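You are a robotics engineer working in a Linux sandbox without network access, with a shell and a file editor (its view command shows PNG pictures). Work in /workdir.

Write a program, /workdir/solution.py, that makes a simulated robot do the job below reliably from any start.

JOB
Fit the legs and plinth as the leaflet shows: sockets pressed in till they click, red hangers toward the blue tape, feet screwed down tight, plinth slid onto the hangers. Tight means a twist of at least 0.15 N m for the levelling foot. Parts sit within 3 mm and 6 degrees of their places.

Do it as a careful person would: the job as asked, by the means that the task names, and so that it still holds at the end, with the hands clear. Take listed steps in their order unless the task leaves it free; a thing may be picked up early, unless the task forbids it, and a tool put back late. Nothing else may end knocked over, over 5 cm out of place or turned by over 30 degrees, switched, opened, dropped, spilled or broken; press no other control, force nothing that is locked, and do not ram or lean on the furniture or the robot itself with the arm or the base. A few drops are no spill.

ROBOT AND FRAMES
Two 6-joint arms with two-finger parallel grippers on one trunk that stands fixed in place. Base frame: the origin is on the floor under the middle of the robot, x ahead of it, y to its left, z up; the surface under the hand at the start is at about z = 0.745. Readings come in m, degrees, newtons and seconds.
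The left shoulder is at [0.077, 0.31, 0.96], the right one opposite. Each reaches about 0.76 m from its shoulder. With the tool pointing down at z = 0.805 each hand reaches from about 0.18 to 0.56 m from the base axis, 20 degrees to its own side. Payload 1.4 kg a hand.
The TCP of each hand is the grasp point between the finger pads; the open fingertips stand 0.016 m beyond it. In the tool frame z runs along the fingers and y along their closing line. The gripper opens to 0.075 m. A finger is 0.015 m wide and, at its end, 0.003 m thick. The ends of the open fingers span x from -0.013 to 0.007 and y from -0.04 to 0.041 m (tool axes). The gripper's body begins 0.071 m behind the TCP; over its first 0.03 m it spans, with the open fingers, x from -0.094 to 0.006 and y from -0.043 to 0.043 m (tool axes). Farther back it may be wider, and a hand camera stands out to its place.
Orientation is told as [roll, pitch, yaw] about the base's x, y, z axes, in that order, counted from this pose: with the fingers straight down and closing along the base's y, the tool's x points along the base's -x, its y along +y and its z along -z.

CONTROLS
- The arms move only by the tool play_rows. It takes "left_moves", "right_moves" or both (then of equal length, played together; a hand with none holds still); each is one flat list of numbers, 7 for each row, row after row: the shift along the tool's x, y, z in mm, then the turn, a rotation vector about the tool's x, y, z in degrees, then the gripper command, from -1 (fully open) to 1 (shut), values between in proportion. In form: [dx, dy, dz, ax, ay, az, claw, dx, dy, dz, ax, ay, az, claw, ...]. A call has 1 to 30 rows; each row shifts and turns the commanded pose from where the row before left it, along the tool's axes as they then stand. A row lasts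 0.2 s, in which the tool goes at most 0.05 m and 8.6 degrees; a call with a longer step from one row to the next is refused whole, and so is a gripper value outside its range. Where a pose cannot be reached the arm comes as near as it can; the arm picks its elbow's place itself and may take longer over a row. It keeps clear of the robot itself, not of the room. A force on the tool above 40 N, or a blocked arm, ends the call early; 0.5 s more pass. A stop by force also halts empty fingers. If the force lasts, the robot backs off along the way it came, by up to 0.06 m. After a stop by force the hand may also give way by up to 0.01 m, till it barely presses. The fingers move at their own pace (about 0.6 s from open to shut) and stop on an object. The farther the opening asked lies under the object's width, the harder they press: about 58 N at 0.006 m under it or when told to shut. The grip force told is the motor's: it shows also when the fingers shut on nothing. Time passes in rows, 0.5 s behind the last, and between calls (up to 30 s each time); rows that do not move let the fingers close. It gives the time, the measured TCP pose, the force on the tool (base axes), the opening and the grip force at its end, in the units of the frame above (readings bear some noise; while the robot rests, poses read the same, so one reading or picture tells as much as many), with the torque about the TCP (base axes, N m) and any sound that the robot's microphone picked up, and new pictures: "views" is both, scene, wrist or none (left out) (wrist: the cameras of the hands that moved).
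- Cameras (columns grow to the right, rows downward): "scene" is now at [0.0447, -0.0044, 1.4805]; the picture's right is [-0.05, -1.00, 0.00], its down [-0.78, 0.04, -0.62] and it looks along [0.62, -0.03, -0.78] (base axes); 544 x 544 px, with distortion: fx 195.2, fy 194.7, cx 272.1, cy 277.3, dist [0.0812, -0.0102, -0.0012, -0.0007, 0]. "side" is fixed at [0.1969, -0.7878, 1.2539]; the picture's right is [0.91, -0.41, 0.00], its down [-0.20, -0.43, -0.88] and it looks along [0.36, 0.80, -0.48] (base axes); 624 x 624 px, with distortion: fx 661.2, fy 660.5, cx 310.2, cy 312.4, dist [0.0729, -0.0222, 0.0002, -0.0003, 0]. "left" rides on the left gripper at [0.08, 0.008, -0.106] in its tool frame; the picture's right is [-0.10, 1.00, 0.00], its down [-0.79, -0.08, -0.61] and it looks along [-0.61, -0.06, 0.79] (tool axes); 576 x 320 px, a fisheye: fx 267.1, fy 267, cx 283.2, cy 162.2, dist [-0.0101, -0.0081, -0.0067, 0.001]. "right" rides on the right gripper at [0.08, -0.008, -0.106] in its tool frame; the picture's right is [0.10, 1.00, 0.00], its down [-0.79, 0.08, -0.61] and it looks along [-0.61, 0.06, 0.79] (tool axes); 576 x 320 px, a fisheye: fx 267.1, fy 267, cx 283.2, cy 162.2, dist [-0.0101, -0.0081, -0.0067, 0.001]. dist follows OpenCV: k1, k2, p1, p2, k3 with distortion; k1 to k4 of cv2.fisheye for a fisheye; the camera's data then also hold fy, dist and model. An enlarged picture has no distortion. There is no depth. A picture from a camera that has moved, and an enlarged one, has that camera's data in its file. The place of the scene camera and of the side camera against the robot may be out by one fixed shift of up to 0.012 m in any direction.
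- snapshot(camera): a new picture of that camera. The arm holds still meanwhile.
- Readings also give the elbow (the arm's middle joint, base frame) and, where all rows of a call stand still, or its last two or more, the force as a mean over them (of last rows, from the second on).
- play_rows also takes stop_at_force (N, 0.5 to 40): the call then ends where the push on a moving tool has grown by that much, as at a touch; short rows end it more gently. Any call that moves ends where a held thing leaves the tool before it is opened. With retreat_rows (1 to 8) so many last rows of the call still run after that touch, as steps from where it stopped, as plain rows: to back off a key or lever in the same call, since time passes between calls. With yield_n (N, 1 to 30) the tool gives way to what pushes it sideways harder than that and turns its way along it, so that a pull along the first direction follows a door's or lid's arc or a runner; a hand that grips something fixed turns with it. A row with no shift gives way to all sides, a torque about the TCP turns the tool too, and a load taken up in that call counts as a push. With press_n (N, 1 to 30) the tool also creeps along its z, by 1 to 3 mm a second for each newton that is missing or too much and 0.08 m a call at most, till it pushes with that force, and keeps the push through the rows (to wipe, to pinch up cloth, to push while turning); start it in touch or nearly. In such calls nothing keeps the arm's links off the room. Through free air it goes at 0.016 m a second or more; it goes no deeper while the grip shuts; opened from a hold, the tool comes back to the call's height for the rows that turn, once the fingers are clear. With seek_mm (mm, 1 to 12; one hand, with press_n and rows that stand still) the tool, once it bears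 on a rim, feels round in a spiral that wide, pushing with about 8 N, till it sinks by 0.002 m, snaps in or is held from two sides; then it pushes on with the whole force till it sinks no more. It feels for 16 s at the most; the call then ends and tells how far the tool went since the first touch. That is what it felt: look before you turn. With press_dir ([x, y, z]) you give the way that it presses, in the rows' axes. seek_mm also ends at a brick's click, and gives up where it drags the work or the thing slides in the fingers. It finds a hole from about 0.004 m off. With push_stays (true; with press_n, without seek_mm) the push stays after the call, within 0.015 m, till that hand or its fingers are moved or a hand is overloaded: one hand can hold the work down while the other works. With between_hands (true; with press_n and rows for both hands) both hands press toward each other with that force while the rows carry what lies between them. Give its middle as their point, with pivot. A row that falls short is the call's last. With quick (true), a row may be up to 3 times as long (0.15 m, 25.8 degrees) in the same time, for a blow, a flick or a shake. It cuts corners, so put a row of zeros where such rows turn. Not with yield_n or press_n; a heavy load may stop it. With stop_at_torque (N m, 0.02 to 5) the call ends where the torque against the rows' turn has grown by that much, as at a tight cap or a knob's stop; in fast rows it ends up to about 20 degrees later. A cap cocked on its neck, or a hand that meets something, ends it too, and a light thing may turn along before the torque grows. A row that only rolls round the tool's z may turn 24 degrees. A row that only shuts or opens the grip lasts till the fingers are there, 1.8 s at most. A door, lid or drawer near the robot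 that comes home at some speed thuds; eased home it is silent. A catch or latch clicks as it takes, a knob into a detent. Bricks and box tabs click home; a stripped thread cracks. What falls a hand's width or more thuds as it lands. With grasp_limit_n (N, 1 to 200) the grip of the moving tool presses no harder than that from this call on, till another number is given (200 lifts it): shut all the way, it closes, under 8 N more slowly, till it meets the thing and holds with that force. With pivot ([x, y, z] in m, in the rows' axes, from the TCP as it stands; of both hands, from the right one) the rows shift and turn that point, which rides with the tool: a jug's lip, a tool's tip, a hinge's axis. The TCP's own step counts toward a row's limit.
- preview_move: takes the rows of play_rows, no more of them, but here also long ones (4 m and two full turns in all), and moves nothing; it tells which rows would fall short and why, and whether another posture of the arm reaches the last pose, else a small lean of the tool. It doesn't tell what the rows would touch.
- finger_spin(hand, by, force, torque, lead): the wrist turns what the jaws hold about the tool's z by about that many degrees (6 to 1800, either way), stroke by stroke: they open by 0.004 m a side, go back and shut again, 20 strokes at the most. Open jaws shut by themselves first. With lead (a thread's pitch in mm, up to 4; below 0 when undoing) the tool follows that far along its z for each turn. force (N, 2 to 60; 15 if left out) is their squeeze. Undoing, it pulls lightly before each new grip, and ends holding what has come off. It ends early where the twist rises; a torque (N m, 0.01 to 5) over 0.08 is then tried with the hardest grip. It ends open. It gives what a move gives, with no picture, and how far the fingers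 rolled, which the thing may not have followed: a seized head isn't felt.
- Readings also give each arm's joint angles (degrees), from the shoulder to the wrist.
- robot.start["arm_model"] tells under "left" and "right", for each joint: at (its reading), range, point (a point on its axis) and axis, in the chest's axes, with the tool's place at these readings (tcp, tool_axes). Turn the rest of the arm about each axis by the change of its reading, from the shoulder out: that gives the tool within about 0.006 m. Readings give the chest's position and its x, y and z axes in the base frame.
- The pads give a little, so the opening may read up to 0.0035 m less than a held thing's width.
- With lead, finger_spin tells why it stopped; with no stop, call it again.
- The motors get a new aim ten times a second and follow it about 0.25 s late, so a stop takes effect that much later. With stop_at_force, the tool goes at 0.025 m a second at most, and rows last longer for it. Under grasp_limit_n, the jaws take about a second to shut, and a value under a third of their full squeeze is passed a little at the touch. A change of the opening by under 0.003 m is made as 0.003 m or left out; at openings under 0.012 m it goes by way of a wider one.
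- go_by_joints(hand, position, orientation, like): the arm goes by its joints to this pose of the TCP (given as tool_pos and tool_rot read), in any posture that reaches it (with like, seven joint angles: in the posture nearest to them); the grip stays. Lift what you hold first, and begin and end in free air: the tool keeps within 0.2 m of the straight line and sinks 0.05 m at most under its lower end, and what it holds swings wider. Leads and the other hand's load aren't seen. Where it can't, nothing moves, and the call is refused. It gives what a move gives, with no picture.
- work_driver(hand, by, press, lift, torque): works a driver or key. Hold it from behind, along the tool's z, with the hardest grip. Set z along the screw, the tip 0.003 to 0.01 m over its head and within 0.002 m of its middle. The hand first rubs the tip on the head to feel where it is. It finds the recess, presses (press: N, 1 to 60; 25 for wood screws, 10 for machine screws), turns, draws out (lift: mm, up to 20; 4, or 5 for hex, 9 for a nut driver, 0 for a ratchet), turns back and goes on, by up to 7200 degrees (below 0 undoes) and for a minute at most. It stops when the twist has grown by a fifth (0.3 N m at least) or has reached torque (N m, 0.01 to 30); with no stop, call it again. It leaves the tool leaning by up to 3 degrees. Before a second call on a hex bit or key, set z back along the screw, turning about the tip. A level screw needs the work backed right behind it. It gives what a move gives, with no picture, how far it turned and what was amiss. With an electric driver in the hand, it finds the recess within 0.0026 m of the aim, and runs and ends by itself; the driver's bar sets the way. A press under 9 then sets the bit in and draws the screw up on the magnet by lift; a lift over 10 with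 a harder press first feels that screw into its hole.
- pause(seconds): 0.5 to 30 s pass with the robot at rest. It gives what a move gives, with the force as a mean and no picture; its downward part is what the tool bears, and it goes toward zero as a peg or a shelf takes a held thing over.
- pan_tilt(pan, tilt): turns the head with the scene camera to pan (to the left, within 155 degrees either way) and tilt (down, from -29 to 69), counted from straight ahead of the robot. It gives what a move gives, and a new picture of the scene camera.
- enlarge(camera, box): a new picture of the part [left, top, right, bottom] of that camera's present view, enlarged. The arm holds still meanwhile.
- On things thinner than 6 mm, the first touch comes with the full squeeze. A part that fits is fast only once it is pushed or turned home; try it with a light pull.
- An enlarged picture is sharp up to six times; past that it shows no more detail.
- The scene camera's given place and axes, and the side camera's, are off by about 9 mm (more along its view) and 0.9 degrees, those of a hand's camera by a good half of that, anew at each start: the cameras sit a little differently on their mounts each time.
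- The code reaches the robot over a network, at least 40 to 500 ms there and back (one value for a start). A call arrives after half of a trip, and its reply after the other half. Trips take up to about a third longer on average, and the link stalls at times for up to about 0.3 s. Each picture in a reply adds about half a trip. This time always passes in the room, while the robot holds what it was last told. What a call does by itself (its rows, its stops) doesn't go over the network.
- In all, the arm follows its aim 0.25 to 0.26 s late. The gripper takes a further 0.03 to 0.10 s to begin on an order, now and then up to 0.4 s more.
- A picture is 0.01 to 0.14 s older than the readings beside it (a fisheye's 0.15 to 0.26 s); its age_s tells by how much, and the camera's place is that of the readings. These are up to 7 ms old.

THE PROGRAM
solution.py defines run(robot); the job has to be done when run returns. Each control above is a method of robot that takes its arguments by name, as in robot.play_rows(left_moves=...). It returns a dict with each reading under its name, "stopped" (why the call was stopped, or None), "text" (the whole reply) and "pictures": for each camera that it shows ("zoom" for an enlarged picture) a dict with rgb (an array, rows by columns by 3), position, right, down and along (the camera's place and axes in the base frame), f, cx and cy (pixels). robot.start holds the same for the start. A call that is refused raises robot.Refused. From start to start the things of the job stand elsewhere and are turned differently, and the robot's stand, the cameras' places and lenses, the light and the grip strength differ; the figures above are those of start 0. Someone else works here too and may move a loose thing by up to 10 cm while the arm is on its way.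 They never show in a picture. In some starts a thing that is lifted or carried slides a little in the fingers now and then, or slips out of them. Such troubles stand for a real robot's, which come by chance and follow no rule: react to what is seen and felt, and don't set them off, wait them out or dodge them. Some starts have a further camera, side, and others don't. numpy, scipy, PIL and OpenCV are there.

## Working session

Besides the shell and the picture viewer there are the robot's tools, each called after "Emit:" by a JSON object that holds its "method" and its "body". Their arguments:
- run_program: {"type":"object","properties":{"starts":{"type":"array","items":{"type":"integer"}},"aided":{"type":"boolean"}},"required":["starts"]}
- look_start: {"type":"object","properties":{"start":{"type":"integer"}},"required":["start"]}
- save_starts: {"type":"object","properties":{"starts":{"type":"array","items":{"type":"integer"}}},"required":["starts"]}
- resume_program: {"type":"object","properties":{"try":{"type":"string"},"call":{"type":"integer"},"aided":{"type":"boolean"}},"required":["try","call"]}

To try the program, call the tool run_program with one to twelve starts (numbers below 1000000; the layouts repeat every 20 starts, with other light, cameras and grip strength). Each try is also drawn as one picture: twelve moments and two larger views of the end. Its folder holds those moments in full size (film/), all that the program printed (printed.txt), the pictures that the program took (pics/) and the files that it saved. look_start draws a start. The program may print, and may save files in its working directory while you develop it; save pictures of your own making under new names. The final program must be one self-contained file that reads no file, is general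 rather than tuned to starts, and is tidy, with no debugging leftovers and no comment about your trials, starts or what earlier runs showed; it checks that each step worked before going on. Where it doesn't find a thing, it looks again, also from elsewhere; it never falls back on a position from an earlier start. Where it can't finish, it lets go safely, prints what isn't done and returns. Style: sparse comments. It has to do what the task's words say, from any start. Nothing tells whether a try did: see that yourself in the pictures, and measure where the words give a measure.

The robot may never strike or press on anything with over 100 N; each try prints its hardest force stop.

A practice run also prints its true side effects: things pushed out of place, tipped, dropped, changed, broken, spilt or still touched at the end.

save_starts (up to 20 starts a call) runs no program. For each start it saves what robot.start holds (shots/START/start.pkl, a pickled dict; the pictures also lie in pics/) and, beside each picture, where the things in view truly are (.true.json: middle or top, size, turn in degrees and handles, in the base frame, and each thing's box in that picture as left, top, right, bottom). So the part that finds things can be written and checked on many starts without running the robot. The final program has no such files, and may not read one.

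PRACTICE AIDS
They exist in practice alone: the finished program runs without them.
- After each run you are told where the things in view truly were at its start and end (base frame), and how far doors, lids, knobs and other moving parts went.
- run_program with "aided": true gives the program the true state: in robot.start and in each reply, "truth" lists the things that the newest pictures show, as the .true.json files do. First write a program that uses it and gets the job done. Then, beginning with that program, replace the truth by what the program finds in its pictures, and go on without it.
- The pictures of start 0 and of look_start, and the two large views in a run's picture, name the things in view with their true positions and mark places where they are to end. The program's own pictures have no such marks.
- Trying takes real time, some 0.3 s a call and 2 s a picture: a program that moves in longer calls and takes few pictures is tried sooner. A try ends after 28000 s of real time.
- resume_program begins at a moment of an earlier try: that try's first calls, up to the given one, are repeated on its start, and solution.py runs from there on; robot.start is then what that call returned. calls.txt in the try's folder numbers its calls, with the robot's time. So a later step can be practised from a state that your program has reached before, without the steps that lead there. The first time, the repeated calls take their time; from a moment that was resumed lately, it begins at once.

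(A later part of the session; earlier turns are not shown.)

```bash
cd /workdir && cat src/a_geom.py src/b_shapes.py
```

```text
"""Fits sockets, posts, hangers, feet and the plinth to an upturned unit floor."""
import itertools
import math

import cv2
import numpy as np
from scipy.optimize import least_squares
from scipy.spatial import ConvexHull
from scipy.spatial.transform import Rotation

MM = 0.001
UP = np.array([0.0, 0.0, 1.0])
TABLE_Z, TRAY_Z, BOARD_Z = 0.745, 0.754, 0.774


class Trouble(Exception):
    """A step did not work."""


# ---------------------------------------------------------------- poses

def unit(v):
    v = np.asarray(v, float)
    return v / np.maximum(np.linalg.norm(v, axis=-1, keepdims=True), 1e-12)


def size(v):
    return float(np.linalg.norm(v))


def turn(vector):
    return cv2.Rodrigues(np.asarray(vector, float))[0]


def turn_of(R):
    return Rotation.from_matrix(R[:3, :3]).as_rotvec()


def pose(R=None, p=(0, 0, 0)):
    T = np.eye(4)
    if R is not None:
        T[:3, :3] = R[:3, :3]
    T[:3, 3] = p
    return T


def shift(x=0.0, y=0.0, z=0.0):
    return pose(None, (x, y, z))


def rot(axis, degrees):
    c, s = math.cos(math.radians(degrees)), math.sin(math.radians(degrees))
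    i, j = {"x": (1, 2), "y": (2, 0), "z": (0, 1)}[axis]
    T = np.eye(4)
    T[i, i], T[i, j], T[j, i], T[j, j] = c, -s, s, c
    return T


def inv(T):
    return pose(T[:3, :3].T, -T[:3, :3].T @ T[:3, 3])


def apply(T, P):
    return np.asarray(P, float) @ T[:3, :3].T + T[:3, 3]


def moved(T, v):
    return pose(T, T[:3, 3] + v)


def raised(T, dz):
    return moved(T, UP * dz)


def nudged(T, x):
    """T shifted by x[:3] and turned about its own origin by x[3:], in the outer axes."""
    return pose(turn(x[3:]) @ T[:3, :3], T[:3, 3] + x[:3])


def offset(A, B):
    """The nudge that takes A to B."""
    return np.r_[B[:3, 3] - A[:3, 3], turn_of(B[:3, :3] @ A[:3, :3].T)]


def angle(a, b):
    return math.degrees(math.acos(np.clip(unit(a) @ unit(b), -1, 1)))


def yaw_of(T):
    return math.degrees(math.atan2(T[1, 0] - T[0, 1], T[0, 0] + T[1, 1]))


def wrap(degrees, period=360):
    return (degrees + period / 2) % period - period / 2


def level(T):
    return pose(rot("z", yaw_of(T)), T[:3, 3])


# ---------------------------------------------------------------- shapes (given in mm)

def rect(x0, x1, y0, y1):
    return np.array([[x0, y0], [x1, y0], [x1, y1], [x0, y1]], float)


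def square(side):
    return rect(-side / 2, side / 2, -side / 2, side / 2)


def circle(radius, x=0.0, y=0.0, n=32):
    a = np.arange(n) * 2 * math.pi / n
    return np.c_[x + radius * np.cos(a), y + radius * np.sin(a)]


class Shape:
    """Edge samples to look for in pictures, and convex solids that hide them."""

    def __init__(self, step):
        self.step, self.rows, self.solids, self.boxes = step, [], [], []

    def edge(self, a, b, n1, n2, bevel=0.0, smooth=False):
        a, b = np.array(a, float), np.array(b, float)
        n = max(1, round(size(b - a) / self.step))
        for t in (np.arange(n) + 0.5) / n:
            self.rows.append(np.r_[(a + t * (b - a)) * MM, unit(b - a), n1, n2, bevel * MM, smooth])

    def outline(self, poly, z, up=None, bevel=0.0):
        """The rim of a prism's end face, or with no `up` a line drawn on a top face."""
        for a, b in zip(poly, np.roll(poly, -1, 0)):
            side = unit([b[1] - a[1], a[0] - b[0], 0])
            self.edge([*a, z], [*b, z], UP * (up or 1), side if up else UP, bevel)

    def prism(self, poly, z0, z1, bevel=0.0, ends=(True, True)):
        """Counter-clockwise for an outer wall, clockwise for a hole."""
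        for wanted, z, up in zip(ends, (z0, z1), (-1, 1)):
            if wanted:
                self.outline(poly, z, up, bevel)
        for a, b, c in zip(np.roll(poly, 1, 0), poly, np.roll(poly, -1, 0)):
            n1, n2 = unit([b[1] - a[1], a[0] - b[0], 0]), unit([c[1] - b[1], b[0] - c[0], 0])
            smooth, convex = n1 @ n2 > 0.7, np.cross(n1, n2)[2] > 0
            self.edge([*b, z0 + bevel], [*b, z1 - bevel], n1, n2, bevel * (convex and not smooth), smooth)

    def solid(self, poly, z0, z1):
        side = unit((np.roll(poly, -1, 0) - poly) @ [[0, -1], [1, 0]])
        planes = np.c_[side, np.zeros(len(poly)), (side * poly).sum(1) * MM]
        self.solids.append(np.r_[planes, [[0, 0, 1, z1 * MM], [0, 0, -1, -z0 * MM]]])
        self.boxes.append(np.r_[np.c_[poly, np.full(len(poly), z0)], np.c_[poly, np.full(len(poly), z1)]] * MM)

    def block(self, poly, z0, z1, bevel=0.0, ends=(True, True)):
        self.prism(poly, z0, z1, bevel, ends)
        self.solid(poly[::max(1, len(poly) // 16)], z0, z1)

    def walls(self, outer, inner, z0, z1):
        o, i = outer / 2, inner / 2
        for r in ((-o, o, i, o), (-o, o, -o, -i), (i, o, -o, o), (-o, -i, -o, o)):
            self.solid(rect(*r), z0, z1)

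    def add(self, other, T):
        rows = np.array(other.rows)
        for i in (0, 3, 6, 9):
            rows[:, i:i + 3] = rows[:, i:i + 3] @ T[:3, :3].T + (T[:3, 3] if i == 0 else 0)
        self.rows += list(rows)
        for planes, corners in zip(other.solids, other.boxes):
            normals = planes[:, :3] @ T[:3, :3].T
            self.solids.append(np.c_[normals, planes[:, 3] + normals @ T[:3, 3]])
            self.boxes.append(apply(T, corners))

    def done(self):
        rows = np.array(self.rows)
        self.points, self.tangents, self.n1, self.n2 = (rows[:, i:i + 3] for i in (0, 3, 6, 9))
        self.bevel, self.smooth = rows[:, 12:13], rows[:, 13] > 0
        if self.boxes:
            self.corners = np.concatenate(self.boxes)
            self.middle = (self.corners.min(0) + self.corners.max(0)) / 2
        return self


def socket_shape(flange=3.9, top=25.8, outer=34.5, inner=26.5, peg=4.0, bevel=1.35):
    s = Shape(2.5)
    s.block(square(50), 0, flange, bevel)
    s.prism(square(outer), flange, top, bevel, (False, True))
    s.outline(square(outer), flange)
    s.prism(square(inner)[::-1], flange, top, bevel, (False, True))
    s.walls(outer, inner, flange, top)
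    for x, y in square(34):
        s.prism(circle(peg, x, y, 12), -7, 0, 0, (False, False))
        s.solid(circle(peg - 0.5, x, y, 6), -10, 0)
    return s.done()


def post_shape(ring=10.8, bore=8.25, bevel=1.7):
    s = Shape(2.5)
    s.block(square(26), 0, 78, bevel)
    s.outline(circle(ring, n=24), 78)
    s.outline(circle(bore, n=24), 78)
    return s.done()


def hanger_shape(outer=34.9, inner=26.6, neck=4.2, back=29.5, front=32.8, wing=13.8, high=16.0, bevel=1.1):
    s, o = Shape(2.5), outer / 2
    half = [(o, -o), (o, o), (neck, o), (neck, back), (wing, back), (wing, front)]
    s.prism(np.array(half + [(-x, y) for x, y in half[::-1]]), 0, high, bevel)
    s.prism(square(inner)[::-1], 0, high, bevel)
    s.walls(outer, inner, 0, high)
    s.solid(rect(-neck, neck, o - 2, back + 2), 0, high)
    s.solid(rect(-wing, wing, back, front), 0, high)
    return s.done()


def foot_shape(radius=21.2, under=14.0, top=28.8, ring=17.0, pad=12.0, stem=7.5, bevel=2.2):
    s = Shape(2.5)
    s.block(circle(radius, n=48), under, top, bevel)
    s.outline(circle(ring), top)
    s.outline(circle(pad, n=24), top)
    s.block(circle(stem, n=16), 0, under, 0, (True, False))
    return s.done()


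def plinth_shape(length=268.0, thick=16.0, high=88.0, apart=85.0, half=17.75, inner=15.25, gap=6.1, deep=8.3, slot=5.8,
                 low=22.3, top=50.0):
    s = Shape(4)
    s.block(rect(-length / 2, length / 2, 0, thick), 0, high)
    s.step = 2
    for x, side in itertools.product((apart, -apart), (1, -1)):
        hook = np.array([(half, 0), (inner, 0), (inner, -slot), (gap, -slot), (gap, -deep), (half, -deep)])
        s.prism((hook * [side, 1] + [x, 0])[::side], low, top)
        s.solid(rect(*sorted((x + side * gap, x + side * half)), -deep, -slot), low, top)
        s.solid(rect(*sorted((x + side * inner, x + side * half)), -deep, 2), low, top)
    return s.done()


def finger_shape(width):
    """The outline of both fingers as the hand's own camera sees it, in the tool's axes."""
    s, ahead = Shape(1.5), np.array([1.0, 0, 0])
    back = [(7, 3.05, 14.5), (7.1, 7.55, -11.1), (7.3, 23.65, -50)]
    pad = [(7, 0, 16), (-3.85, 0, 16), (-17.6, 0, 0), (-29.7, 0, -19.8)]
    for side, outline in itertools.product((1, -1), (back, pad)):
        corners = [(x, side * (width / MM / 2 + y), z) for x, y, z in outline]
        for a, b in zip(corners, corners[1:]):
            s.edge(a, b, ahead, ahead)
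    return s.done()


def hull(points):
    planes = np.unique(ConvexHull(np.array(points) * MM).equations.round(6), axis=0)
    return planes * [1, 1, 1, -1]


# Slices through a finger: z, how far it reaches toward -x, and its thickness.
FINGER = [(16, -4, 3), (0, -18, 5.5), (-11, -27, 7.6), (-33, -49, 17), (-50, -90, 24), (-62, -97, 24)]


def hand_solids(width):
    half = width / MM / 2
    solids = [hull([(x, side * (half + y), z) for z, far, thick in piece for x in (7.2, far) for y in (0, thick)])
              for side in (1, -1) for piece in (FINGER[:3], FINGER[2:4], FINGER[3:])]
    return solids + [hull(list(itertools.product((-94, 9), (-50, 50), (-54, -90))))]


def hand_balls(hand, width):
    """Centres and radii of balls that cover the hand, in the tool's axes."""
    z, far, thick = np.array(FINGER[::-1]).T
    balls = []
    for height in (16, 11, 5, -2, -11, -20, -30, -40, -50, -60):
        end, back = np.interp(height, z, far), np.interp(height, z, thick)
        for x in np.linspace(7, end, 2 + int((7 - end) / 11)):
            out = max(3, back * min(1, 1.25 - (7 - x) / (7 - end) * 0.75))
            balls += [(x, side * (width / MM / 2 + y), height, 0) for side in (1, -1) for y in (0, out)]
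    balls += [(x, y, -74, 12) for x in (-84, -58, -32, -4) for y in (-35, -12, 12, 35)]
    balls += [(-44, 0, height, 31) for height in (-105, -135, -165, -195)]
    balls += [(x, 0, -123, 8) for x in (0, 20, 40, 60)]
    balls += [(88, 9 if hand == "left" else -9, -118, 20), (-84, 0, -96, 16), (-44, 0, -170, 60)]
    balls = np.array(balls) * MM
    return balls[:, :3], balls[:, 3]


SEATS = np.array([[85, 51.3], [-85, 51.3], [85, -75.2], [-85, -75.2]])
HOLES = np.array([seat + corner for seat in SEATS for corner in square(34)])


def board_shape(holes=HOLES, hole=4.3, tape=109.2, bevel=0.3):
    s = Shape(6)
    s.outline(rect(-134, 134, -120, 120), 0, 1, bevel)
    s.solid(rect(-134, 134, -120, 120), -18, 0)
    s.edge([-134, tape, 0], [134, tape, 0], UP, UP)
    for x, y in holes:
        s.outline(circle(hole / math.cos(math.pi / 12), x, y, 12), 0)
    return s.done()




def tray_shape():
    s = Shape(6)
    s.block(rect(-152, 152, -417, 417), -9, 0, 0, (False, True))
    for xs, ys, dx, dy, high in (((7, 92), (212, 307), 24, 7.8, 12), ((22.5, 101), (-200, -279.5), 15.7, 15.7, 13.5),
                                 ((-27.5, 32), (-368, -397), 14.5, 6, 14)):
        for x, y in itertools.product(xs, ys):
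            s.block(rect(x - dx, x + dx, y - dy, y + dy), 0, high, 0, (False, True))
    return s.done()


def leaflet_shape():
    """Its origin is the middle of its lower edge, and x runs up the sheet."""
    s = Shape(8)
    s.block(rect(0, 300, -210, 210), -4, 0, 0, (False, True))
    return s.done()
```

```bash
cd /workdir && cat src/c_vision.py
```

```text
# ---------------------------------------------------------------- fitting shapes to pictures

def camera_pose(pic):
    R = Rotation.from_matrix(np.c_[pic["right"], pic["down"], pic["along"]]).as_matrix()
    return pose(R, pic["position"])


def pixels(pic, C):
    """Where points given in the camera's axes lie in one of its plain, distorted pictures."""
    k = pic["dist"]
    if pic["model"] == "fisheye":
        r = np.maximum(np.hypot(C[:, 0], C[:, 1]), 1e-9)
        t = np.minimum(np.arctan2(r, C[:, 2]), 1.3)
        xy = C[:, :2] * (t * (1 + k[0] * t**2 + k[1] * t**4 + k[2] * t**6 + k[3] * t**8) / r)[:, None]
    else:
        xy = C[:, :2] / C[:, 2:]
        r2 = np.minimum((xy**2).sum(1, keepdims=True), 4)
        xy = xy * (1 + k[0] * r2 + k[1] * r2**2)
    return xy * [pic["f"], pic["fy"]] + [pic["cx"], pic["cy"]]


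def sample(image, u):
    flat = u.reshape(len(u), -1, 2).astype(np.float32)
    out = cv2.remap(image, flat[..., 0], flat[..., 1], cv2.INTER_LINEAR, borderMode=cv2.BORDER_REPLICATE)
    return out.reshape(u.shape[:-1] + image.shape[2:])


class View:
    """An enlarged (pinhole) picture and its camera's pose."""

    def __init__(self, pic, T):
        self.T, self.f, self.centre = T, pic["f"], np.array([pic["cx"], pic["cy"]])
        self.rgb = np.asarray(pic["rgb"], np.float32)
        self.tone = np.log(cv2.GaussianBlur(self.rgb, (0, 0), 0.9) + 30)
        self.limit = np.array(self.rgb.shape[1::-1]) - 1
        self.edges = {}

    def project(self, P):
        C = apply(inv(self.T), P)
        return C[..., :2] / np.maximum(C[..., 2:], 1e-3) * self.f + self.centre

    def rays(self, u):
        xy = (np.asarray(u, float) - self.centre) / self.f
        return np.concatenate([xy, np.ones_like(xy[..., :1])], -1) @ self.T[:3, :3].T

    def on_plane(self, u, z):
        d = self.rays(u)
        return self.T[:3, 3] + d * (z - self.T[2, 3]) / d[..., 2:]

    def inside(self, u, margin=3):
        return ((u > margin) & (u < self.limit - margin)).all(-1)

    def edge_maps(self, blur):
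        """Edge strength from 0 to 1 in eight directions."""
        if blur not in self.edges:
            gx, gy = (cv2.Sobel(self.tone, -1, i, 1 - i, scale=0.125) for i in (1, 0))
            xx, xy, yy = (cv2.GaussianBlur((a * b).mean(2), (0, 0), 0.8) for a, b in ((gx, gx), (gx, gy), (gy, gy)))
            maps = []
            for a in np.arange(8) * math.pi / 8:
                c, s = math.cos(2 * a), math.sin(2 * a)
                along = np.maximum((xx - yy) * c + 2 * xy * s - 0.6 * (xx + yy), 0) / 0.4
                maps.append(cv2.GaussianBlur(along / (xx + yy + 0.02**2), (0, 0), blur))
            self.edges[blur] = np.array(maps)
        return self.edges[blur]


def hidden(P, eye, solids, grow):
    """Which of the points P lie behind one of the convex solids."""
    out = np.zeros(len(P), bool)
    for planes in solids:
        start = P @ planes[:, :3].T - planes[:, 3] - grow
        rate = (eye - P) @ planes[:, :3].T
        t = -start / np.where(np.abs(rate) < 1e-12, 1e-12, rate)
        enter = np.where(rate < 0, t, 0).max(1)
        out |= np.maximum(enter, 0) < np.where(rate >= 0, t, 1).min(1)
    return out


def covered(P, view, blockers):
    out = np.zeros(len(P), bool)
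    for solids, T, grow in blockers:
        back = inv(T)
        out |= hidden(apply(back, P), apply(back, view.T[:3, 3]), solids, grow)
    return out


def seen_edges(shape, T, view, blockers=()):
    """The visible edge samples: points (shape's axes), pixels and picture normals."""
    eye = apply(inv(T), view.T[:3, 3])
    sight = unit(eye - shape.points)
    f1, f2 = (shape.n1 * sight).sum(1) > 0, (shape.n2 * sight).sum(1) > 0
    keep = np.where(shape.smooth, f1 ^ f2, f1 | f2)
    corner = (shape.n1 + shape.n2)[keep]
    out = unit(np.cross(shape.tangents[keep], sight[keep]))
    out *= np.sign((out * corner).sum(1, keepdims=True))
    out = np.where((f1 & f2)[keep, None], unit(corner), out)
    P, D = shape.points[keep] + shape.bevel[keep] * (out - corner), shape.tangents[keep]
    W = apply(T, P)
    u = view.project(W)
    keep = view.inside(u) & ~hidden(P, eye, shape.solids, -0.55 * MM) & ~covered(W, view, blockers)
    d = unit(view.project(apply(T, P[keep] + D[keep] * 1e-4)) - u[keep])
    return P[keep], u[keep], d[:, ::-1] * [1, -1]


def find_edges(view, u, normal, reach):
    """Offsets along the normals to the likeliest edges, and how clear these are."""
    s = np.arange(-reach - 1.5, reach + 1.6, 0.5)
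    along = normal[:, None, None, ::-1] * [1, -1] * np.array([-1.5, 0, 1.5])[:, None]
    profile = sample(view.tone, u[:, None, None] + normal[:, None, None] * s[:, None, None] + along).mean(2)
    g = np.sqrt(((profile[:, 2:] - profile[:, :-2])**2).mean(2))
    low, mid, high = g[:, :-2], g[:, 1:-1], g[:, 2:]
    s = s[2:-2]
    clear = mid**2 / (mid**2 + 0.015**2) * ((mid >= low) & (mid > high))
    best = (clear * mid**0.3 * np.exp(-(s / reach)**2)).argmax(1)
    low, mid, high, clear = (a[np.arange(len(u)), best] for a in (low, mid, high, clear))
    return s[best] + 0.25 * np.clip((high - low) / np.maximum(2 * mid - low - high, 1e-9), -1, 1), clear


def slide(shape, T, view, blockers, reach, blur=1.5):
    """Best shift of the shape across the picture within reach (pixels): score and pose."""
    P, u, normal = seen_edges(shape, T, view, blockers)
    if len(P) < 12:
        return 0.0, T
    pick = slice(None, None, max(1, len(P) // 150))
    maps, step = view.edge_maps(blur), max(1, int(blur))
    way = np.round(np.arctan2(normal[pick, 1], normal[pick, 0]) / math.pi * 8).astype(int) % 8
    s = np.arange(-int(reach / step), int(reach / step) + 1) * step
    x, y = (np.clip(np.round(u[pick, i, None] + s).astype(int), 0, view.limit[i]) for i in (0, 1))
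    score = maps[way[:, None, None], y[:, :, None], x[:, None, :]].mean(0)
    score *= 1 - 0.15 * (s[:, None]**2 + s**2) / reach**2
    j, i = np.unravel_index(score.argmax(), score.shape)
    depth = apply(inv(view.T) @ T, P.mean(0))[2]
    return float(score[j, i]), moved(T, view.T[:3, :2] @ [s[i], s[j]] * depth / view.f)


class Fit:
    """A fitted pose, the share of its visible edges that the pictures bear out, and their number."""

    def __init__(self, T, support=0.0, count=0):
        self.T, self.support, self.count = T, support, count
        self.merit = count * (support - 0.5)

    def good(self, support=0.55, count=25):
        return self.support >= support and self.count >= count


def spread(mm, degrees, frame=None, T=None):
    """Prior weights of a pose T from its scatter along and about the room's axes, or those of a frame."""
    weights = np.diag(1 / np.r_[np.broadcast_to(mm, 3) * MM, np.radians(np.broadcast_to(degrees, 3))]**2)
    if frame is None:
        return weights
    R, J = frame[:3, :3].T, np.zeros((6, 6))
    J[:3, :3] = J[3:, 3:] = R
    J[:3, 3:] = R @ np.cross(np.eye(3), frame[:3, 3] - T[:3, 3]).T
    return J.T @ weights @ J


def fit(shape, T, views, prior, blockers=(), anchor=None, reaches=(6, 4, 3, 2, 2)):
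    """Draws the shape's edges onto those in the views; the prior ties it to the anchor pose."""
    anchor = T if anchor is None else anchor
    result = Fit(T)
    for reach in reaches:
        marks = []
        for view in views:
            P, u, normal = seen_edges(shape, T, view, blockers)
            if len(P):
                gap, clear = find_edges(view, u, normal, reach)
                marks.append((view, P, u + normal * gap[:, None], normal, clear))
        if not marks:
            return Fit(T)
        for _ in range(3):
            H, b, hits = prior.copy(), prior @ offset(T, anchor), []
            for view, P, goal, normal, clear in marks:
                W = apply(T, P)
                C = apply(inv(view.T), W)
                miss = ((goal - view.project(W)) * normal).sum(1)
                g = np.c_[normal, -(normal * C[:, :2]).sum(1) / C[:, 2]] * view.f / C[:, 2:] @ view.T[:3, :3].T
                J = np.c_[g, np.cross(W - T[:3, 3], g)]
                w = clear / (1 + (miss / (0.35 * reach))**2)**2
                H += J.T @ (J * w[:, None])
                b += J.T @ (miss * w)
                hits.append(np.minimum(1, 1.5 * clear) * (np.abs(miss) < 1 + 0.25 * MM * view.f / C[:, 2]))
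            T = nudged(T, np.linalg.solve(H, b))
        hits = np.concatenate(hits)
        result = Fit(T, float(hits.mean()), len(hits))
    return result


def search(shape, guesses, views, prior, blockers=(), reach=12 * MM, keep=3):
    """The best fit from several rough poses, each of which may be off by `reach` across the picture."""
    view = views[0]
    scale = view.f / size(guesses[0][:3, 3] - view.T[:3, 3])
    blur = 1.5 if reach * scale < 40 else 3.0
    slid = sorted((slide(shape, T, view, blockers, reach * scale, blur) for T in guesses), key=lambda s: -s[0])
    fits = [fit(shape, T, views, prior, blockers, reaches=(9, 6, 4, 3, 2, 2)) for _, T in slid[:keep]]
    return max(fits, key=lambda f: f.merit)


def enlarged(robot, camera, lens, T, points, least):
    """An enlarged view round the given points, from a camera at pose T."""
    u = pixels(lens, apply(inv(T), points))
    limit = np.array(lens["rgb"].shape[1::-1])
    half = np.minimum(np.maximum(np.ptp(u, axis=0), least), limit) / 2
    middle = np.clip((u.min(0) + u.max(0)) / 2, half, limit - half)
    box = [int(b) for b in (*(middle - half), *(middle + half))]
    return View(robot.enlarge(camera=camera, box=box)["pictures"]["zoom"], T)


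def around(points, margin):
    return (np.reshape(points, (-1, 1, 3)) + np.r_[np.eye(3), -np.eye(3)] * margin).reshape(-1, 3)
```

```bash
cd /workdir && cat src/d_arm.py
```

```text
# ---------------------------------------------------------------- the arms

SIDE = {"left": 1, "right": -1}
DOWN = np.diag([-1.0, 1, -1, 1])
UPPER_ARM, FOREARM, WRIST_LINK, WRIST_TO_TCP = 0.264, (0.245, 0.06), 0.074, (0.044, 0, 0.1663)
JOINT_LOW, JOINT_HIGH = np.array([-140, -88, 24, -88, -88, -118]), np.array([140, 118, 170, 88, 88, 118])
STIFFNESS = np.array([80, 80, 80, 9.5, 9.5, 9.5])
# Joint offsets and sag (degrees), base shift (mm), tool shift (mm) and tool turn (degrees).
ERROR_SPREAD = np.array([2, 0.7, 0.7, 2.5, 2.5, 3] + [0.01, 0.2, 0.3, 0.7, 0.7, 0.7] + [12, 12, 3] + [1] * 3 + [0.4] * 3)


def pointing(p, yaw=0.0, lean=0.0, cant=0.0):
    """A tool pose that points down, leaning its tip forward by `lean` and leftward by `cant`."""
    return pose(rot("z", yaw) @ rot("y", -lean) @ rot("x", cant) @ DOWN, p)


def links(hand, q):
    """The frames of the six joints, and the tool's."""
    steps = (shift(0.06, 0.3 * SIDE[hand], 0.96) @ rot("z", q[0]), shift(0.02) @ rot("y", q[1]),
             shift(z=UPPER_ARM) @ rot("y", q[2] - 90), shift(FOREARM[0], 0, FOREARM[1]) @ rot("y", q[3] - 90),
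             shift(z=-WRIST_LINK) @ rot("x", q[4]), DOWN @ rot("z", q[5]), shift(*WRIST_TO_TCP))
    return list(itertools.accumulate(steps, np.matmul))


def joints(hand, T):
    """Joint angles for one tool pose or a stack of them; beyond reach the elbow is straight."""
    x, y, z, p = (T[..., :3, i] for i in range(4))
    w = p - T[..., :3, :3] @ WRIST_TO_TCP - [0.06, 0.3 * SIDE[hand], 0.96]
    azimuth = np.arctan2(w[..., 1], w[..., 0])
    c, s = np.cos(azimuth), np.sin(azimuth)
    across = [v[..., 1] * c - v[..., 0] * s for v in (x, y, z)]
    lean = np.arctan2(z[..., 0] * c + z[..., 1] * s, -z[..., 2])
    out = np.hypot(w[..., 0], w[..., 1]) - 0.02 - WRIST_LINK * np.sin(lean)
    up = w[..., 2] + WRIST_LINK * np.cos(lean)
    a, b, d = UPPER_ARM, math.hypot(*FOREARM), np.hypot(out, up)
    shoulder = np.arctan2(out, up) - np.arccos(np.clip((a * a + d * d - b * b) / (2 * a * d), -1, 1))
    elbow = math.atan2(FOREARM[1], FOREARM[0]) + np.arccos(np.clip((d * d - a * a - b * b) / (2 * a * b), -1, 1))
    return np.degrees(np.stack([azimuth, shoulder, elbow, math.pi - lean - shoulder - elbow,
                                np.arcsin(np.clip(across[2], -1, 1)), np.arctan2(across[0], across[1])], -1))


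def joint_axes(frames):
    return np.array([F[:3, i] for F, i in zip(frames, (2, 1, 1, 1, 0, 2))]), np.array([F[:3, 3] for F in frames[:6]])


def torques(frames, force, at, twist=(0, 0, 0)):
    """What each joint has to give for a force through a point of the tool, and a twist."""
    axes, points = joint_axes(frames)
    return (axes * (np.cross(apply(frames[6], at) - points, force) + twist)).sum(1)


def slack(q):
    """Degrees to the nearest joint limit."""
    return np.minimum(q - JOINT_LOW, JOINT_HIGH - q).min(-1)


def line(A, B, step=30 * MM, degrees=7):
    x = offset(A, B)
    n = max(1, math.ceil(max(size(x[:3]) / step, math.degrees(size(x[3:])) / degrees)))
    return [nudged(A, x * (i + 1) / n) for i in range(n)]


class Arm:
    """One arm. Poses are true ones in the room unless they are called read or ordered."""

    def __init__(self, robot, hand):
        self.robot, self.hand, self.claw = robot, hand, -1.0
        self.errors, self.sightings = np.zeros(len(ERROR_SPREAD)), []
        self.note(robot.start)
        self.ordered, self.lens = self.read, robot.start["pictures"][hand]
        self.mount = inv(self.read) @ camera_pose(self.lens)

    def note(self, reply):
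        R = Rotation.from_euler("xyz", reply[self.hand + "_tool_rot"], degrees=True).as_matrix()
        self.read = pose(R, reply[self.hand + "_tool_pos"]) @ DOWN
        self.width, self.reply = reply[self.hand + "_width"], reply
        self.force = np.array(reply.get(self.hand + "_mean force", reply[self.hand + "_ft_force"]))

    def true(self, read, errors=None):
        e = self.errors if errors is None else errors
        q = joints(self.hand, read)
        frames = links(self.hand, q)
        lever = torques(frames, UP, (-0.04, 0, -0.11))
        bent = links(self.hand, q + e[:6] + e[6:12] * lever * 10)[6]
        return moved(nudged(read, offset(frames[6], bent)), e[12:15] * MM) @ pose(turn(np.radians(e[18:])), e[15:18] * MM)

    def aim(self, T):
        """The reading at which the tool truly is at T."""
        read = T
        for _ in range(3):
            read = nudged(read, offset(self.true(read), T))
        return read

    @property
    def pose(self):
        return self.true(self.read)

    def learn(self, seen, known):
        """Refines the errors from a thing whose pose is known and has just been seen."""
        self.sightings.append((self.read, known @ inv(seen) @ self.pose))
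        scatter = np.r_[[1.2 * MM] * 3, np.radians([0.3] * 3)]

        def misses(x):
            return np.concatenate([x] + [offset(self.true(read, x * ERROR_SPREAD), T) / scatter
                                         for read, T in self.sightings])

        best = least_squares(misses, self.errors / ERROR_SPREAD, loss="soft_l1", f_scale=2, max_nfev=12)
        self.errors = best.x * ERROR_SPREAD

    def look(self, points):
        return enlarged(self.robot, self.hand, self.lens, self.pose @ self.mount, points, 190)

    def blocker(self):
        return hand_solids(self.width), self.pose, 1 * MM

    def play(self, orders, **options):
        """Runs through ordered poses, one a row. Returns why it stopped, if it did."""
        orders = [T for A, B in zip([self.ordered] + orders, orders) for T in line(A, B, 48 * MM, 8.4)]
        for i in range(0, len(orders), 30):
            rows = []
            for T in orders[i:i + 30]:
                step, self.ordered = inv(self.ordered) @ T, T
                rows += [*step[:3, 3] / MM, *np.degrees(turn_of(step)), self.claw]
            reply = self.robot.play_rows(**{self.hand + "_moves": [float(v) for v in rows]}, **options)
            self.note(reply)
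            if reply["stopped"] or "out of reach" in reply["text"]:
                self.ordered = self.read
                return reply["stopped"] or "out of reach"
        return None

    def swing(self, *stops):
        """Ordered poses that lead through the stops by the joints, where the arm is never out of reach."""
        orders, last = [], self.ordered
        for T in stops:
            goal = self.aim(T)
            a, b = joints(self.hand, last), joints(self.hand, goal)
            for F in (links(self.hand, a + (b - a) * t)[6] for t in np.linspace(0, 1, 2 + int(np.abs(b - a).max() / 6))[1:-1]):
                orders += line(last, F, 45 * MM, 8)
                last = F
            orders += line(last, goal, 45 * MM, 8)
            last = goal
        return orders

    def pushing(self, order, force, at=(0, 0, 0), twist=(0, 0, 0)):
        """The order under which the soft joints, held at `order`, give just this force and twist."""
        q = joints(self.hand, order)
        return links(self.hand, q + np.degrees(torques(links(self.hand, q), force, at, twist) / STIFFNESS))[6]

    def glide(self, T, step=15 * MM, **options):
        return self.play(line(self.ordered, self.aim(T), step, 6), **options)

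    def settle(self, T, tolerance=1.0 * MM, tries=3):
        """Works off what the soft joints leave between the reading and T."""
        goal = self.aim(T)
        for _ in range(tries):
            miss = offset(self.read, goal)
            if size(miss[:3]) < tolerance and size(miss[3:]) < 12 * tolerance:
                break
            self.play(line(self.ordered, nudged(self.ordered, miss)))

    def grip(self, width, **options):
        self.claw = float(np.clip(1 - width / 0.0375, -1, 1))
        self.play([self.ordered] * 3, **options)
```

```bash
cd /workdir && cat src/e_kinds.py src/f_scene.py
```

```text
# ---------------------------------------------------------------- the kinds of things

def about(T, point):
    """The turn T made about a point (mm) instead of the origin."""
    p = np.array(point) * MM
    return pose(None, p) @ T @ pose(None, -p)


class Kind:
    """bulk: boxes x0, x1, y0, y1, z0, z1, rounded upright edges (mm). rests: how it can lie, the usual way first.
    same: turns that leave it as it is."""

    def __init__(self, name, shape, bulk, number=1, colour=None, rests=(), same=(np.eye(4),)):
        self.name, self.shape, self.number, self.colour = name, shape, number, colour
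        self.rests, self.same = list(rests), np.array(same)
        bulk = np.array(bulk, float) * MM
        self.boxes = [(np.mean(b[:6].reshape(3, 2), 1), np.diff(b[:6].reshape(3, 2))[:, 0] / 2 - [b[6], b[6], 0], b[6])
                      for b in bulk]

    def lying(self, rest, step):
        """All the different ways of lying as `rest` does, at yaw steps of about `step` degrees."""
        upright = abs(rest[2, 2]) > 0.99
        period = 360 / len(self.same) if upright and self.same[-1][2, 2] > 0 else 360
        return [rot("z", yaw) @ rest for yaw in np.arange(0, period, step)]


def spun(n):
    return [rot("z", 360 * i / n) for i in range(n)]


SOCKET = Kind("socket", socket_shape(), [(-25, 25, -25, 25, -10, 3.9, 0), (-17.25, 17.25, -17.25, 17.25, 0, 25.8, 0)], 4, "grey",
              [np.eye(4), rot("y", 109.5), rot("y", 180)], spun(4))
POST = Kind("post", post_shape(), [(-13, 13, -13, 13, 0, 78, 0)], 4, "grey",
            [np.eye(4), rot("y", 90), rot("y", 180)], spun(4))
HANGER = Kind("hanger", hanger_shape(), [(-17.45, 17.45, -17.45, 17.45, 0, 16, 0), (-13.8, 13.8, 17, 32.8, 0, 16, 0)], 2, "red",
              [np.eye(4), rot("y", 90), rot("x", 90), rot("x", -90)], [np.eye(4), about(rot("y", 180), (0, 0, 8))])
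FOOT = Kind("foot", foot_shape(), [(-21.2, 21.2, -21.2, 21.2, 14, 28.8, 21.2), (-7.5, 7.5, -7.5, 7.5, 0, 14, 7.5)], 4, "grey",
            [np.eye(4), rot("y", 45), rot("y", 90), rot("y", 180)], spun(24))
PLINTH = Kind("plinth", plinth_shape(), [(-134, 134, 0, 16, 0, 88, 0), (67, 103, -8.3, 0, 22, 50, 0), (-103, -67, -8.3, 0, 22, 50, 0)],
              1, "green", [np.eye(4), rot("x", 90), rot("x", -90)])
PARTS = (SOCKET, POST, HANGER, FOOT, PLINTH)
BOARD = Kind("floor", board_shape(), [(-134, 134, -120, 120, -20, 0, 0)])
TRAY = tray_shape()
TRAY = Kind("tray", TRAY, [(*np.c_[c.min(0), c.max(0)].ravel() / MM, 0) for c in TRAY.boxes])
LEAFLET = Kind("leaflet", leaflet_shape(), [(0, 300, -210, 210, -5, 0, 0)])


class Thing:
    def __init__(self, kind, T):
        self.kind, self.T, self.place = kind, T, None

    @property
    def middle(self):
        return apply(self.T, self.kind.shape.middle)

    def blocker(self, grow=0.5 * MM):
        return self.kind.shape.solids, self.T, grow


class Place:
    """Where a part belongs, in the floor's axes, and what has to be there before it."""

    def __init__(self, kind, seat, z, base=None):
        self.kind, self.T, self.base, self.thing = kind, shift(*np.r_[seat, z] * MM), base, None


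def places():
    sockets = [Place(SOCKET, seat, 0) for seat in SEATS]
    posts = [Place(POST, seat, 3.9, socket) for seat, socket in zip(SEATS, sockets)]
    hangers = [Place(HANGER, seat, 25.8, post) for seat, post in zip(SEATS[:2], posts)]
    feet = [Place(FOOT, seat, 67.9, post) for seat, post in zip(SEATS, posts)]
    return sockets + posts + hangers + feet + [Place(PLINTH, (0, 85.35), 0)]


# ---------------------------------------------------------------- what is where on the bench

BENCH = (0.14, 0.9, -0.68, 0.68)
LEANING = [rot("y", tilt) for tilt in (18, 36, 56, 74, 125, 150)]


def mosaic(plain, tiles):
    """The scene camera's enlarged pictures joined into one that looks straight down, 1 mm to a pixel."""
    x0, x1, y0, y1 = BENCH
    eye = plain["position"]
    xs, ys = np.arange(x1, x0, -MM, dtype=np.float32), np.arange(y1, y0, -MM, dtype=np.float32)
    P = np.stack(np.broadcast_arrays(xs[:, None], ys, np.float32(TRAY_Z)), -1)
    total, weights = np.zeros(P.shape, np.float32), np.full(P.shape[:2] + (1,), 1e-6, np.float32)
    coarse = P[::12, ::12].reshape(-1, 3)
    tint = sample(np.float32(plain["rgb"]), pixels(plain, apply(inv(camera_pose(plain)), coarse))[None])[0]
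    for tile in tiles:
        view = View(tile, camera_pose(tile))
        u = view.project(coarse)
        shared = view.inside(u)
        if shared.sum() < 10:
            continue
        gain = np.median((tint[shared] + 5) / (sample(cv2.blur(view.rgb, (5, 5)), u[shared][None])[0] + 5), axis=0)
        u = view.project(P)
        weight = np.clip(np.minimum(u, view.limit - u).min(-1, keepdims=True) / 30, 0, 1).astype(np.float32)**2
        total += sample(view.rgb, u) * gain * weight
        weights += weight
    pic = {"rgb": total / weights, "f": (eye[2] - TRAY_Z) / MM, "cx": (y1 - eye[1]) / MM, "cy": (x1 - eye[0]) / MM}
    return View(pic, pose(np.array([[0, -1, 0], [-1, 0, 0], [0, 0, -1]]), eye))


def colours(rgb):
    """Masks of the colours that matter, with the floor and the leaflet taken as white."""
    rgb = cv2.GaussianBlur(rgb, (0, 0), 1.0)
    middle = rgb[::4, 300:-300:4].reshape(-1, 3)
    white = np.median(middle[middle[:, 2] >= np.percentile(middle[:, 2], 90)], axis=0)
    r, g, b = np.moveaxis(rgb / white + 0.04, 2, 0)
    most, least = np.maximum(np.maximum(r, g), b), np.minimum(np.minimum(r, g), b)
    return {"white": (least > 0.86 * most) & (most > 0.6), "grey": (least > 0.76 * most) & (most < 0.66) & (g < 1.1 * r),
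            "red": (r > 1.4 * g) & (r - g > 3 * (g - b)), "green": (g > 1.06 * r) & (g > 1.03 * b), "blue": (b > 1.4 * r) & (b > 1.15 * g)}


def silhouette(shape, T, view):
    """The rows and columns of the pixels that a shape covers."""
    outlines = [np.round(view.project(apply(T, corners))).astype(np.int32) for corners in shape.boxes]
    low = np.min([o.min(0) for o in outlines], 0)
    patch = np.zeros(np.max([o.max(0) for o in outlines], 0)[::-1] - low[::-1] + 1, np.uint8)
    for o in outlines:
        cv2.fillConvexPoly(patch, cv2.convexHull(o - low), 1)
    rows, columns = np.nonzero(patch)
    return np.clip(rows + low[1], 0, view.limit[1]), np.clip(columns + low[0], 0, view.limit[0])


def blobs(mask, least):
    """The pixels (column, row) of each connected patch, the largest first."""
    _, labels, stats, _ = cv2.connectedComponentsWithStats(mask.astype(np.uint8))
    order = [i for i in np.argsort(-stats[:, cv2.CC_STAT_AREA]) if i and stats[i, cv2.CC_STAT_AREA] >= least]
    return [np.argwhere(labels == i)[:, ::-1] for i in order[:6]]


def heading(P):
    x, y = np.linalg.svd(P[:, :2] - P[:, :2].mean(0), full_matrices=False)[2][0]
    return math.degrees(math.atan2(y, x))


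def tilts(kind, T, degrees=14):
    c = apply(T, kind.shape.middle) / MM
    return [about(rot(axis, side * degrees), c) @ T for axis in "xy" for side in (1, -1)]


def right_way_round(kind, found, view, prior, blockers):
    """Tells a post's brass end from its plain one, and the plinth's back from its front."""
    if kind is POST:
        votes = 0
        for z, end in ((78, 1), (0, -1)):
            ring = apply(found.T, np.c_[circle(9.4, n=16), np.full(16, z)] * MM)
            seen = view.inside(view.project(ring)) & ~covered(ring, view, blockers)
            if seen.sum() > 5 and unit(view.T[:3, 3] - ring.mean(0)) @ found.T[:3, 2] * end > 0.25:
                r, _, b = sample(view.rgb, view.project(ring[seen])[None])[0].T + 8
                votes += end * (1 if np.percentile(r / b, 60) > 1.4 else -1)
        return Fit(found.T @ about(rot("y", 180), (0, 0, 39)), found.support, found.count) if votes < 0 else found
    if kind is PLINTH:
        other = fit(kind.shape, found.T @ about(rot("z", 180), (0, 8, 0)), [view], prior, blockers, reaches=(3, 2, 2))
        return max(found, other, key=lambda f: f.merit)
    return found


class Scene:
    def __init__(self, robot):
        self.robot, self.fix, self.places = robot, np.eye(4), places()
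        self.board = self.tray = self.leaflet = None
        self.loose = []

    @property
    def fitted(self):
        return [place.thing for place in self.places if place.thing]

    @property
    def things(self):
        return self.loose + self.fitted + [t for t in (self.board, self.tray, self.leaflet) if t]

    def move_board(self, T):
        self.board.T = moved(level(T), UP * (BOARD_Z - T[2, 3]))
        for thing in self.fitted:
            thing.T = self.board.T @ thing.place.T

    def assembly(self):
        """The floor with all that is fitted to it, as one shape."""
        whole = Shape(0)
        whole.add(BOARD.shape, np.eye(4))
        for thing in self.fitted:
            whole.add(thing.kind.shape, thing.place.T)
        return whole.done()

    def ground(self, P):
        z = np.full(len(P), TABLE_Z)
        for thing, half, top in ((self.tray, (0.151, 0.416), TRAY_Z), (self.board, (0.129, 0.115), BOARD_Z)):
            if thing:
                z[(np.abs(apply(inv(thing.T), P)[:, :2]) < half).all(1)] = top
        return z

    def grounded(self, shape, T, way=-UP):
        """T moved along `way` till the shape touches what lies under it."""
        for _ in range(2):
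            P = apply(T, shape.corners)
            T = moved(T, way * (P[:, 2] - self.ground(P)).min() / -way[2])
        return T

    def overview(self):
        plain = self.robot.snapshot(camera="scene")["pictures"]["scene"]
        area = BENCH if self.tray is None else (self.tray.T[0, 3] - 0.24, min(BENCH[1], self.tray.T[0, 3] + 0.33),
                                                self.tray.T[1, 3] - 0.6, self.tray.T[1, 3] + 0.6)
        u = pixels(plain, apply(inv(camera_pose(plain)), list(itertools.product(area[:2], area[2:], (TABLE_Z, 0.84)))))
        low, span, side = u.min(0), np.ptp(u, axis=0), 0.56 * plain["f"]
        counts = np.ceil(span / (0.92 * side)).astype(int)
        tiles = []
        for index in np.ndindex(*counts):
            middle = np.clip(low + span * (np.array(index) + 0.5) / counts, side / 2, np.array(plain["rgb"].shape[1::-1]) - side / 2)
            box = [int(b) for b in (*(middle - side / 2), *(middle + side / 2))]
            tiles.append(self.robot.enlarge(camera="scene", box=box)["pictures"]["zoom"])
        return mosaic(plain, tiles)

    def survey(self):
        """Finds everything anew. The arms have to be out of the way."""
        self.view = view = self.overview()
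        given, view.T = view.T, self.fix @ view.T
        masks = self.masks = colours(view.rgb)
        self.find_board(view, masks["blue"])
        if self.tray is None:
            self.find_tray(view)
            self.fix = view.T @ inv(given)
            self.find_board(view, masks["blue"])
            self.find_leaflet(view, masks["white"])
        self.find_parts(view)

    def find_board(self, view, blue):
        guesses = [self.board.T] if self.board else []
        for tape in blobs(blue, 700)[:2]:
            P = view.on_plane(tape, BOARD_Z)
            guesses += [pose(rot("z", heading(P) + back), P.mean(0)) @ shift(y=-0.1146) for back in (0, 180)]
        found = Fit(None)
        if guesses:
            found = search(self.assembly(), guesses, [view], spread([20, 20, 8], [0.3, 0.3, 3]), (), 0.04, 4)
        if not found.good(0.55):
            raise Trouble("the floor is not to be seen")
        self.board = self.board or Thing(BOARD, found.T)
        self.move_board(moved(found.T, (view.T[:3, 3] - found.T[:3, 3]) * (BOARD_Z - found.T[2, 3]) / (view.T[2, 3] - found.T[2, 3])))
        self.board_fit = found

    def find_tray(self, view):
        """The tray is large and level, so it also shows how the scene camera truly stands."""
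        view.T = raised(view.T, BOARD_Z - self.board_fit.T[2, 3])
        guesses = [pose(rot("z", yaw), [*self.board.T[:2, 3], TRAY_Z]) for yaw in np.arange(-8, 8.1, 0.8)]
        blockers = [self.board.blocker(8 * MM)]
        found = search(TRAY.shape, guesses, [view], spread(20, 1.5), blockers, 0.13, 5)
        found = fit(TRAY.shape, found.T, [view], spread(20, 1.5), blockers)
        if not found.good(0.4):
            raise Trouble("the tray is not to be seen")
        self.tray = Thing(TRAY, pose(level(found.T), [*found.T[:2, 3], TRAY_Z]))
        view.T = self.tray.T @ inv(found.T) @ view.T
        self.tray_fit = found

    def find_leaflet(self, view, white):
        white[silhouette(BOARD.shape, self.board.T, view)] = False
        sheet = np.zeros(white.shape, np.uint8)
        for blob in blobs(cv2.morphologyEx(np.uint8(white), cv2.MORPH_OPEN, np.ones((4, 4))), 1500):
            if apply(inv(self.tray.T), view.on_plane(blob.mean(0), TRAY_Z))[0] > 0.16:
                sheet[blob[:, 1], blob[:, 0]] = 1
        cv2.fillConvexPoly(sheet, cv2.convexHull(np.argwhere(sheet)[:, ::-1].astype(np.int32).reshape(-1, 1, 2)), 1)
        pic = {"rgb": np.repeat(sheet[..., None] * 200, 3, 2), "f": view.f, "cx": view.centre[0], "cy": view.centre[1]}
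        P = view.on_plane(np.argwhere(sheet)[::20, ::-1], TABLE_Z)
        foot = P[P[:, 0] < P[:, 0].min() + 0.06].mean(0) - [0.03, 0, 0]
        guesses = [pose(rot("z", yaw) @ rot("y", -60), foot) for yaw in range(-12, 13)]
        found = search(LEAFLET.shape, guesses, [View(pic, view.T)], spread([20, 20, 0.5], [0.1, 0.3, 3]), (), 0.09)
        self.leaflet = Thing(LEAFLET, found.T)
        self.leaflet_fit = found

    def examine(self, kind, T, view, blockers):
        """Fits a part near T that lies on the bench, perhaps tilted on an edge."""
        prior, best = spread([10, 10, 1], 6), Fit(T)
        for start in [T] + tilts(kind, T):
            for reaches in ((6, 4, 3), (3, 2, 2)):
                start = self.grounded(kind.shape, start, unit(apply(start, kind.shape.middle) - view.T[:3, 3]))
                if reaches[0] > 3:
                    start = slide(kind.shape, start, view, blockers, 8)[1]
                found = fit(kind.shape, start, [view], prior, blockers, reaches=reaches)
                start = found.T
            best = max(best, found, key=lambda f: f.support * (f.count > 24))
            if not 0.5 < best.support < 0.92:
                break
        return right_way_round(kind, best, view, prior, blockers)

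    def sightings(self, kind, view, free, rests, blockers):
        """Fits of a part, lying in one of the given ways, wherever its colour shows."""
        mask = cv2.morphologyEx(np.uint8(self.masks[kind.colour] & free), cv2.MORPH_OPEN, np.ones((3, 3) if kind is HANGER else (11, 11)))
        if kind is PLINTH:
            groups = [(blob.mean(0), [rot("z", heading(view.on_plane(blob, TRAY_Z)) + d) @ rest
                                      for d in np.arange(-12, 13, 1.5) for rest in rests]) for blob in blobs(mask, 1500)]
        else:
            turns = [T for rest in rests for T in kind.lying(rest, 15)]
            dense = cv2.blur(np.float32(mask), (18, 18))[::20, ::20] > (0.25 if kind is HANGER else 0.5)
            groups = [(cell[::-1] * 20, turns) for cell in np.argwhere(dense)]
        slid = []
        for u, turns in groups[:150]:
            way, tries = unit(view.rays(u)), []
            for T in turns:
                T = self.grounded(kind.shape, moved(T, view.on_plane(u, 0.78) - apply(T, kind.shape.middle)), way)
                tries.append(slide(kind.shape, T, view, blockers[-1:], 30 if kind is PLINTH else 14))
            slid += sorted(tries, key=lambda s: -s[0])[:2]
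        slid.sort(key=lambda s: -s[0])
        return [self.examine(kind, T, view, blockers) for _, T in slid[:6 + 5 * self.missing(kind)]]

    def find_parts(self, view):
        rows, columns = np.indices(view.rgb.shape[:2], np.float32)
        x, y, _ = np.moveaxis(apply(inv(self.tray.T), view.on_plane(np.stack([columns, rows], -1), TRAY_Z)), 2, 0)
        free = (x > -0.215) & (np.abs(y) < 0.58)
        for thing in self.fitted:
            free[silhouette(thing.kind.shape, thing.T, view)] = False
        before, self.loose = self.loose, []
        for stage, least in (("as before", 0.8), ("as usual", 0.82), ("lying", 0.85), ("any way", 0.55)):
            late = stage in ("lying", "any way")
            blockers = [thing.blocker() for thing in (self.loose + self.fitted if late else []) + [self.leaflet]]
            found = []
            for kind in (k for k in PARTS if self.missing(k)):
                if stage == "as before":
                    fits = [self.examine(kind, thing.T, view, blockers) for thing in before if thing.kind is kind]
                else:
                    rests = {"as usual": kind.rests[:1], "lying": kind.rests, "any way": kind.rests + LEANING}[stage]
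                    fits = self.sightings(kind, view, free, rests, blockers)
                found += [(kind, f) for f in fits if f.good(least)]
            for kind, f in sorted(found, key=lambda c: -c[1].merit * c[1].support**4):
                patch = silhouette(kind.shape, f.T, view)
                share = (self.masks[kind.colour][patch] & free[patch]).mean()
                if self.missing(kind) and share > max(0.25, (0.3 if kind is HANGER else 0.5) * (free[patch].mean() if late else 1)):
                    self.loose.append(Thing(kind, f.T))
                    self.loose[-1].info = (stage, f.support, share)
                    free[patch] = False
        self.free = free

    def missing(self, kind):
        return kind.number - sum(thing.kind is kind for thing in self.things)
```

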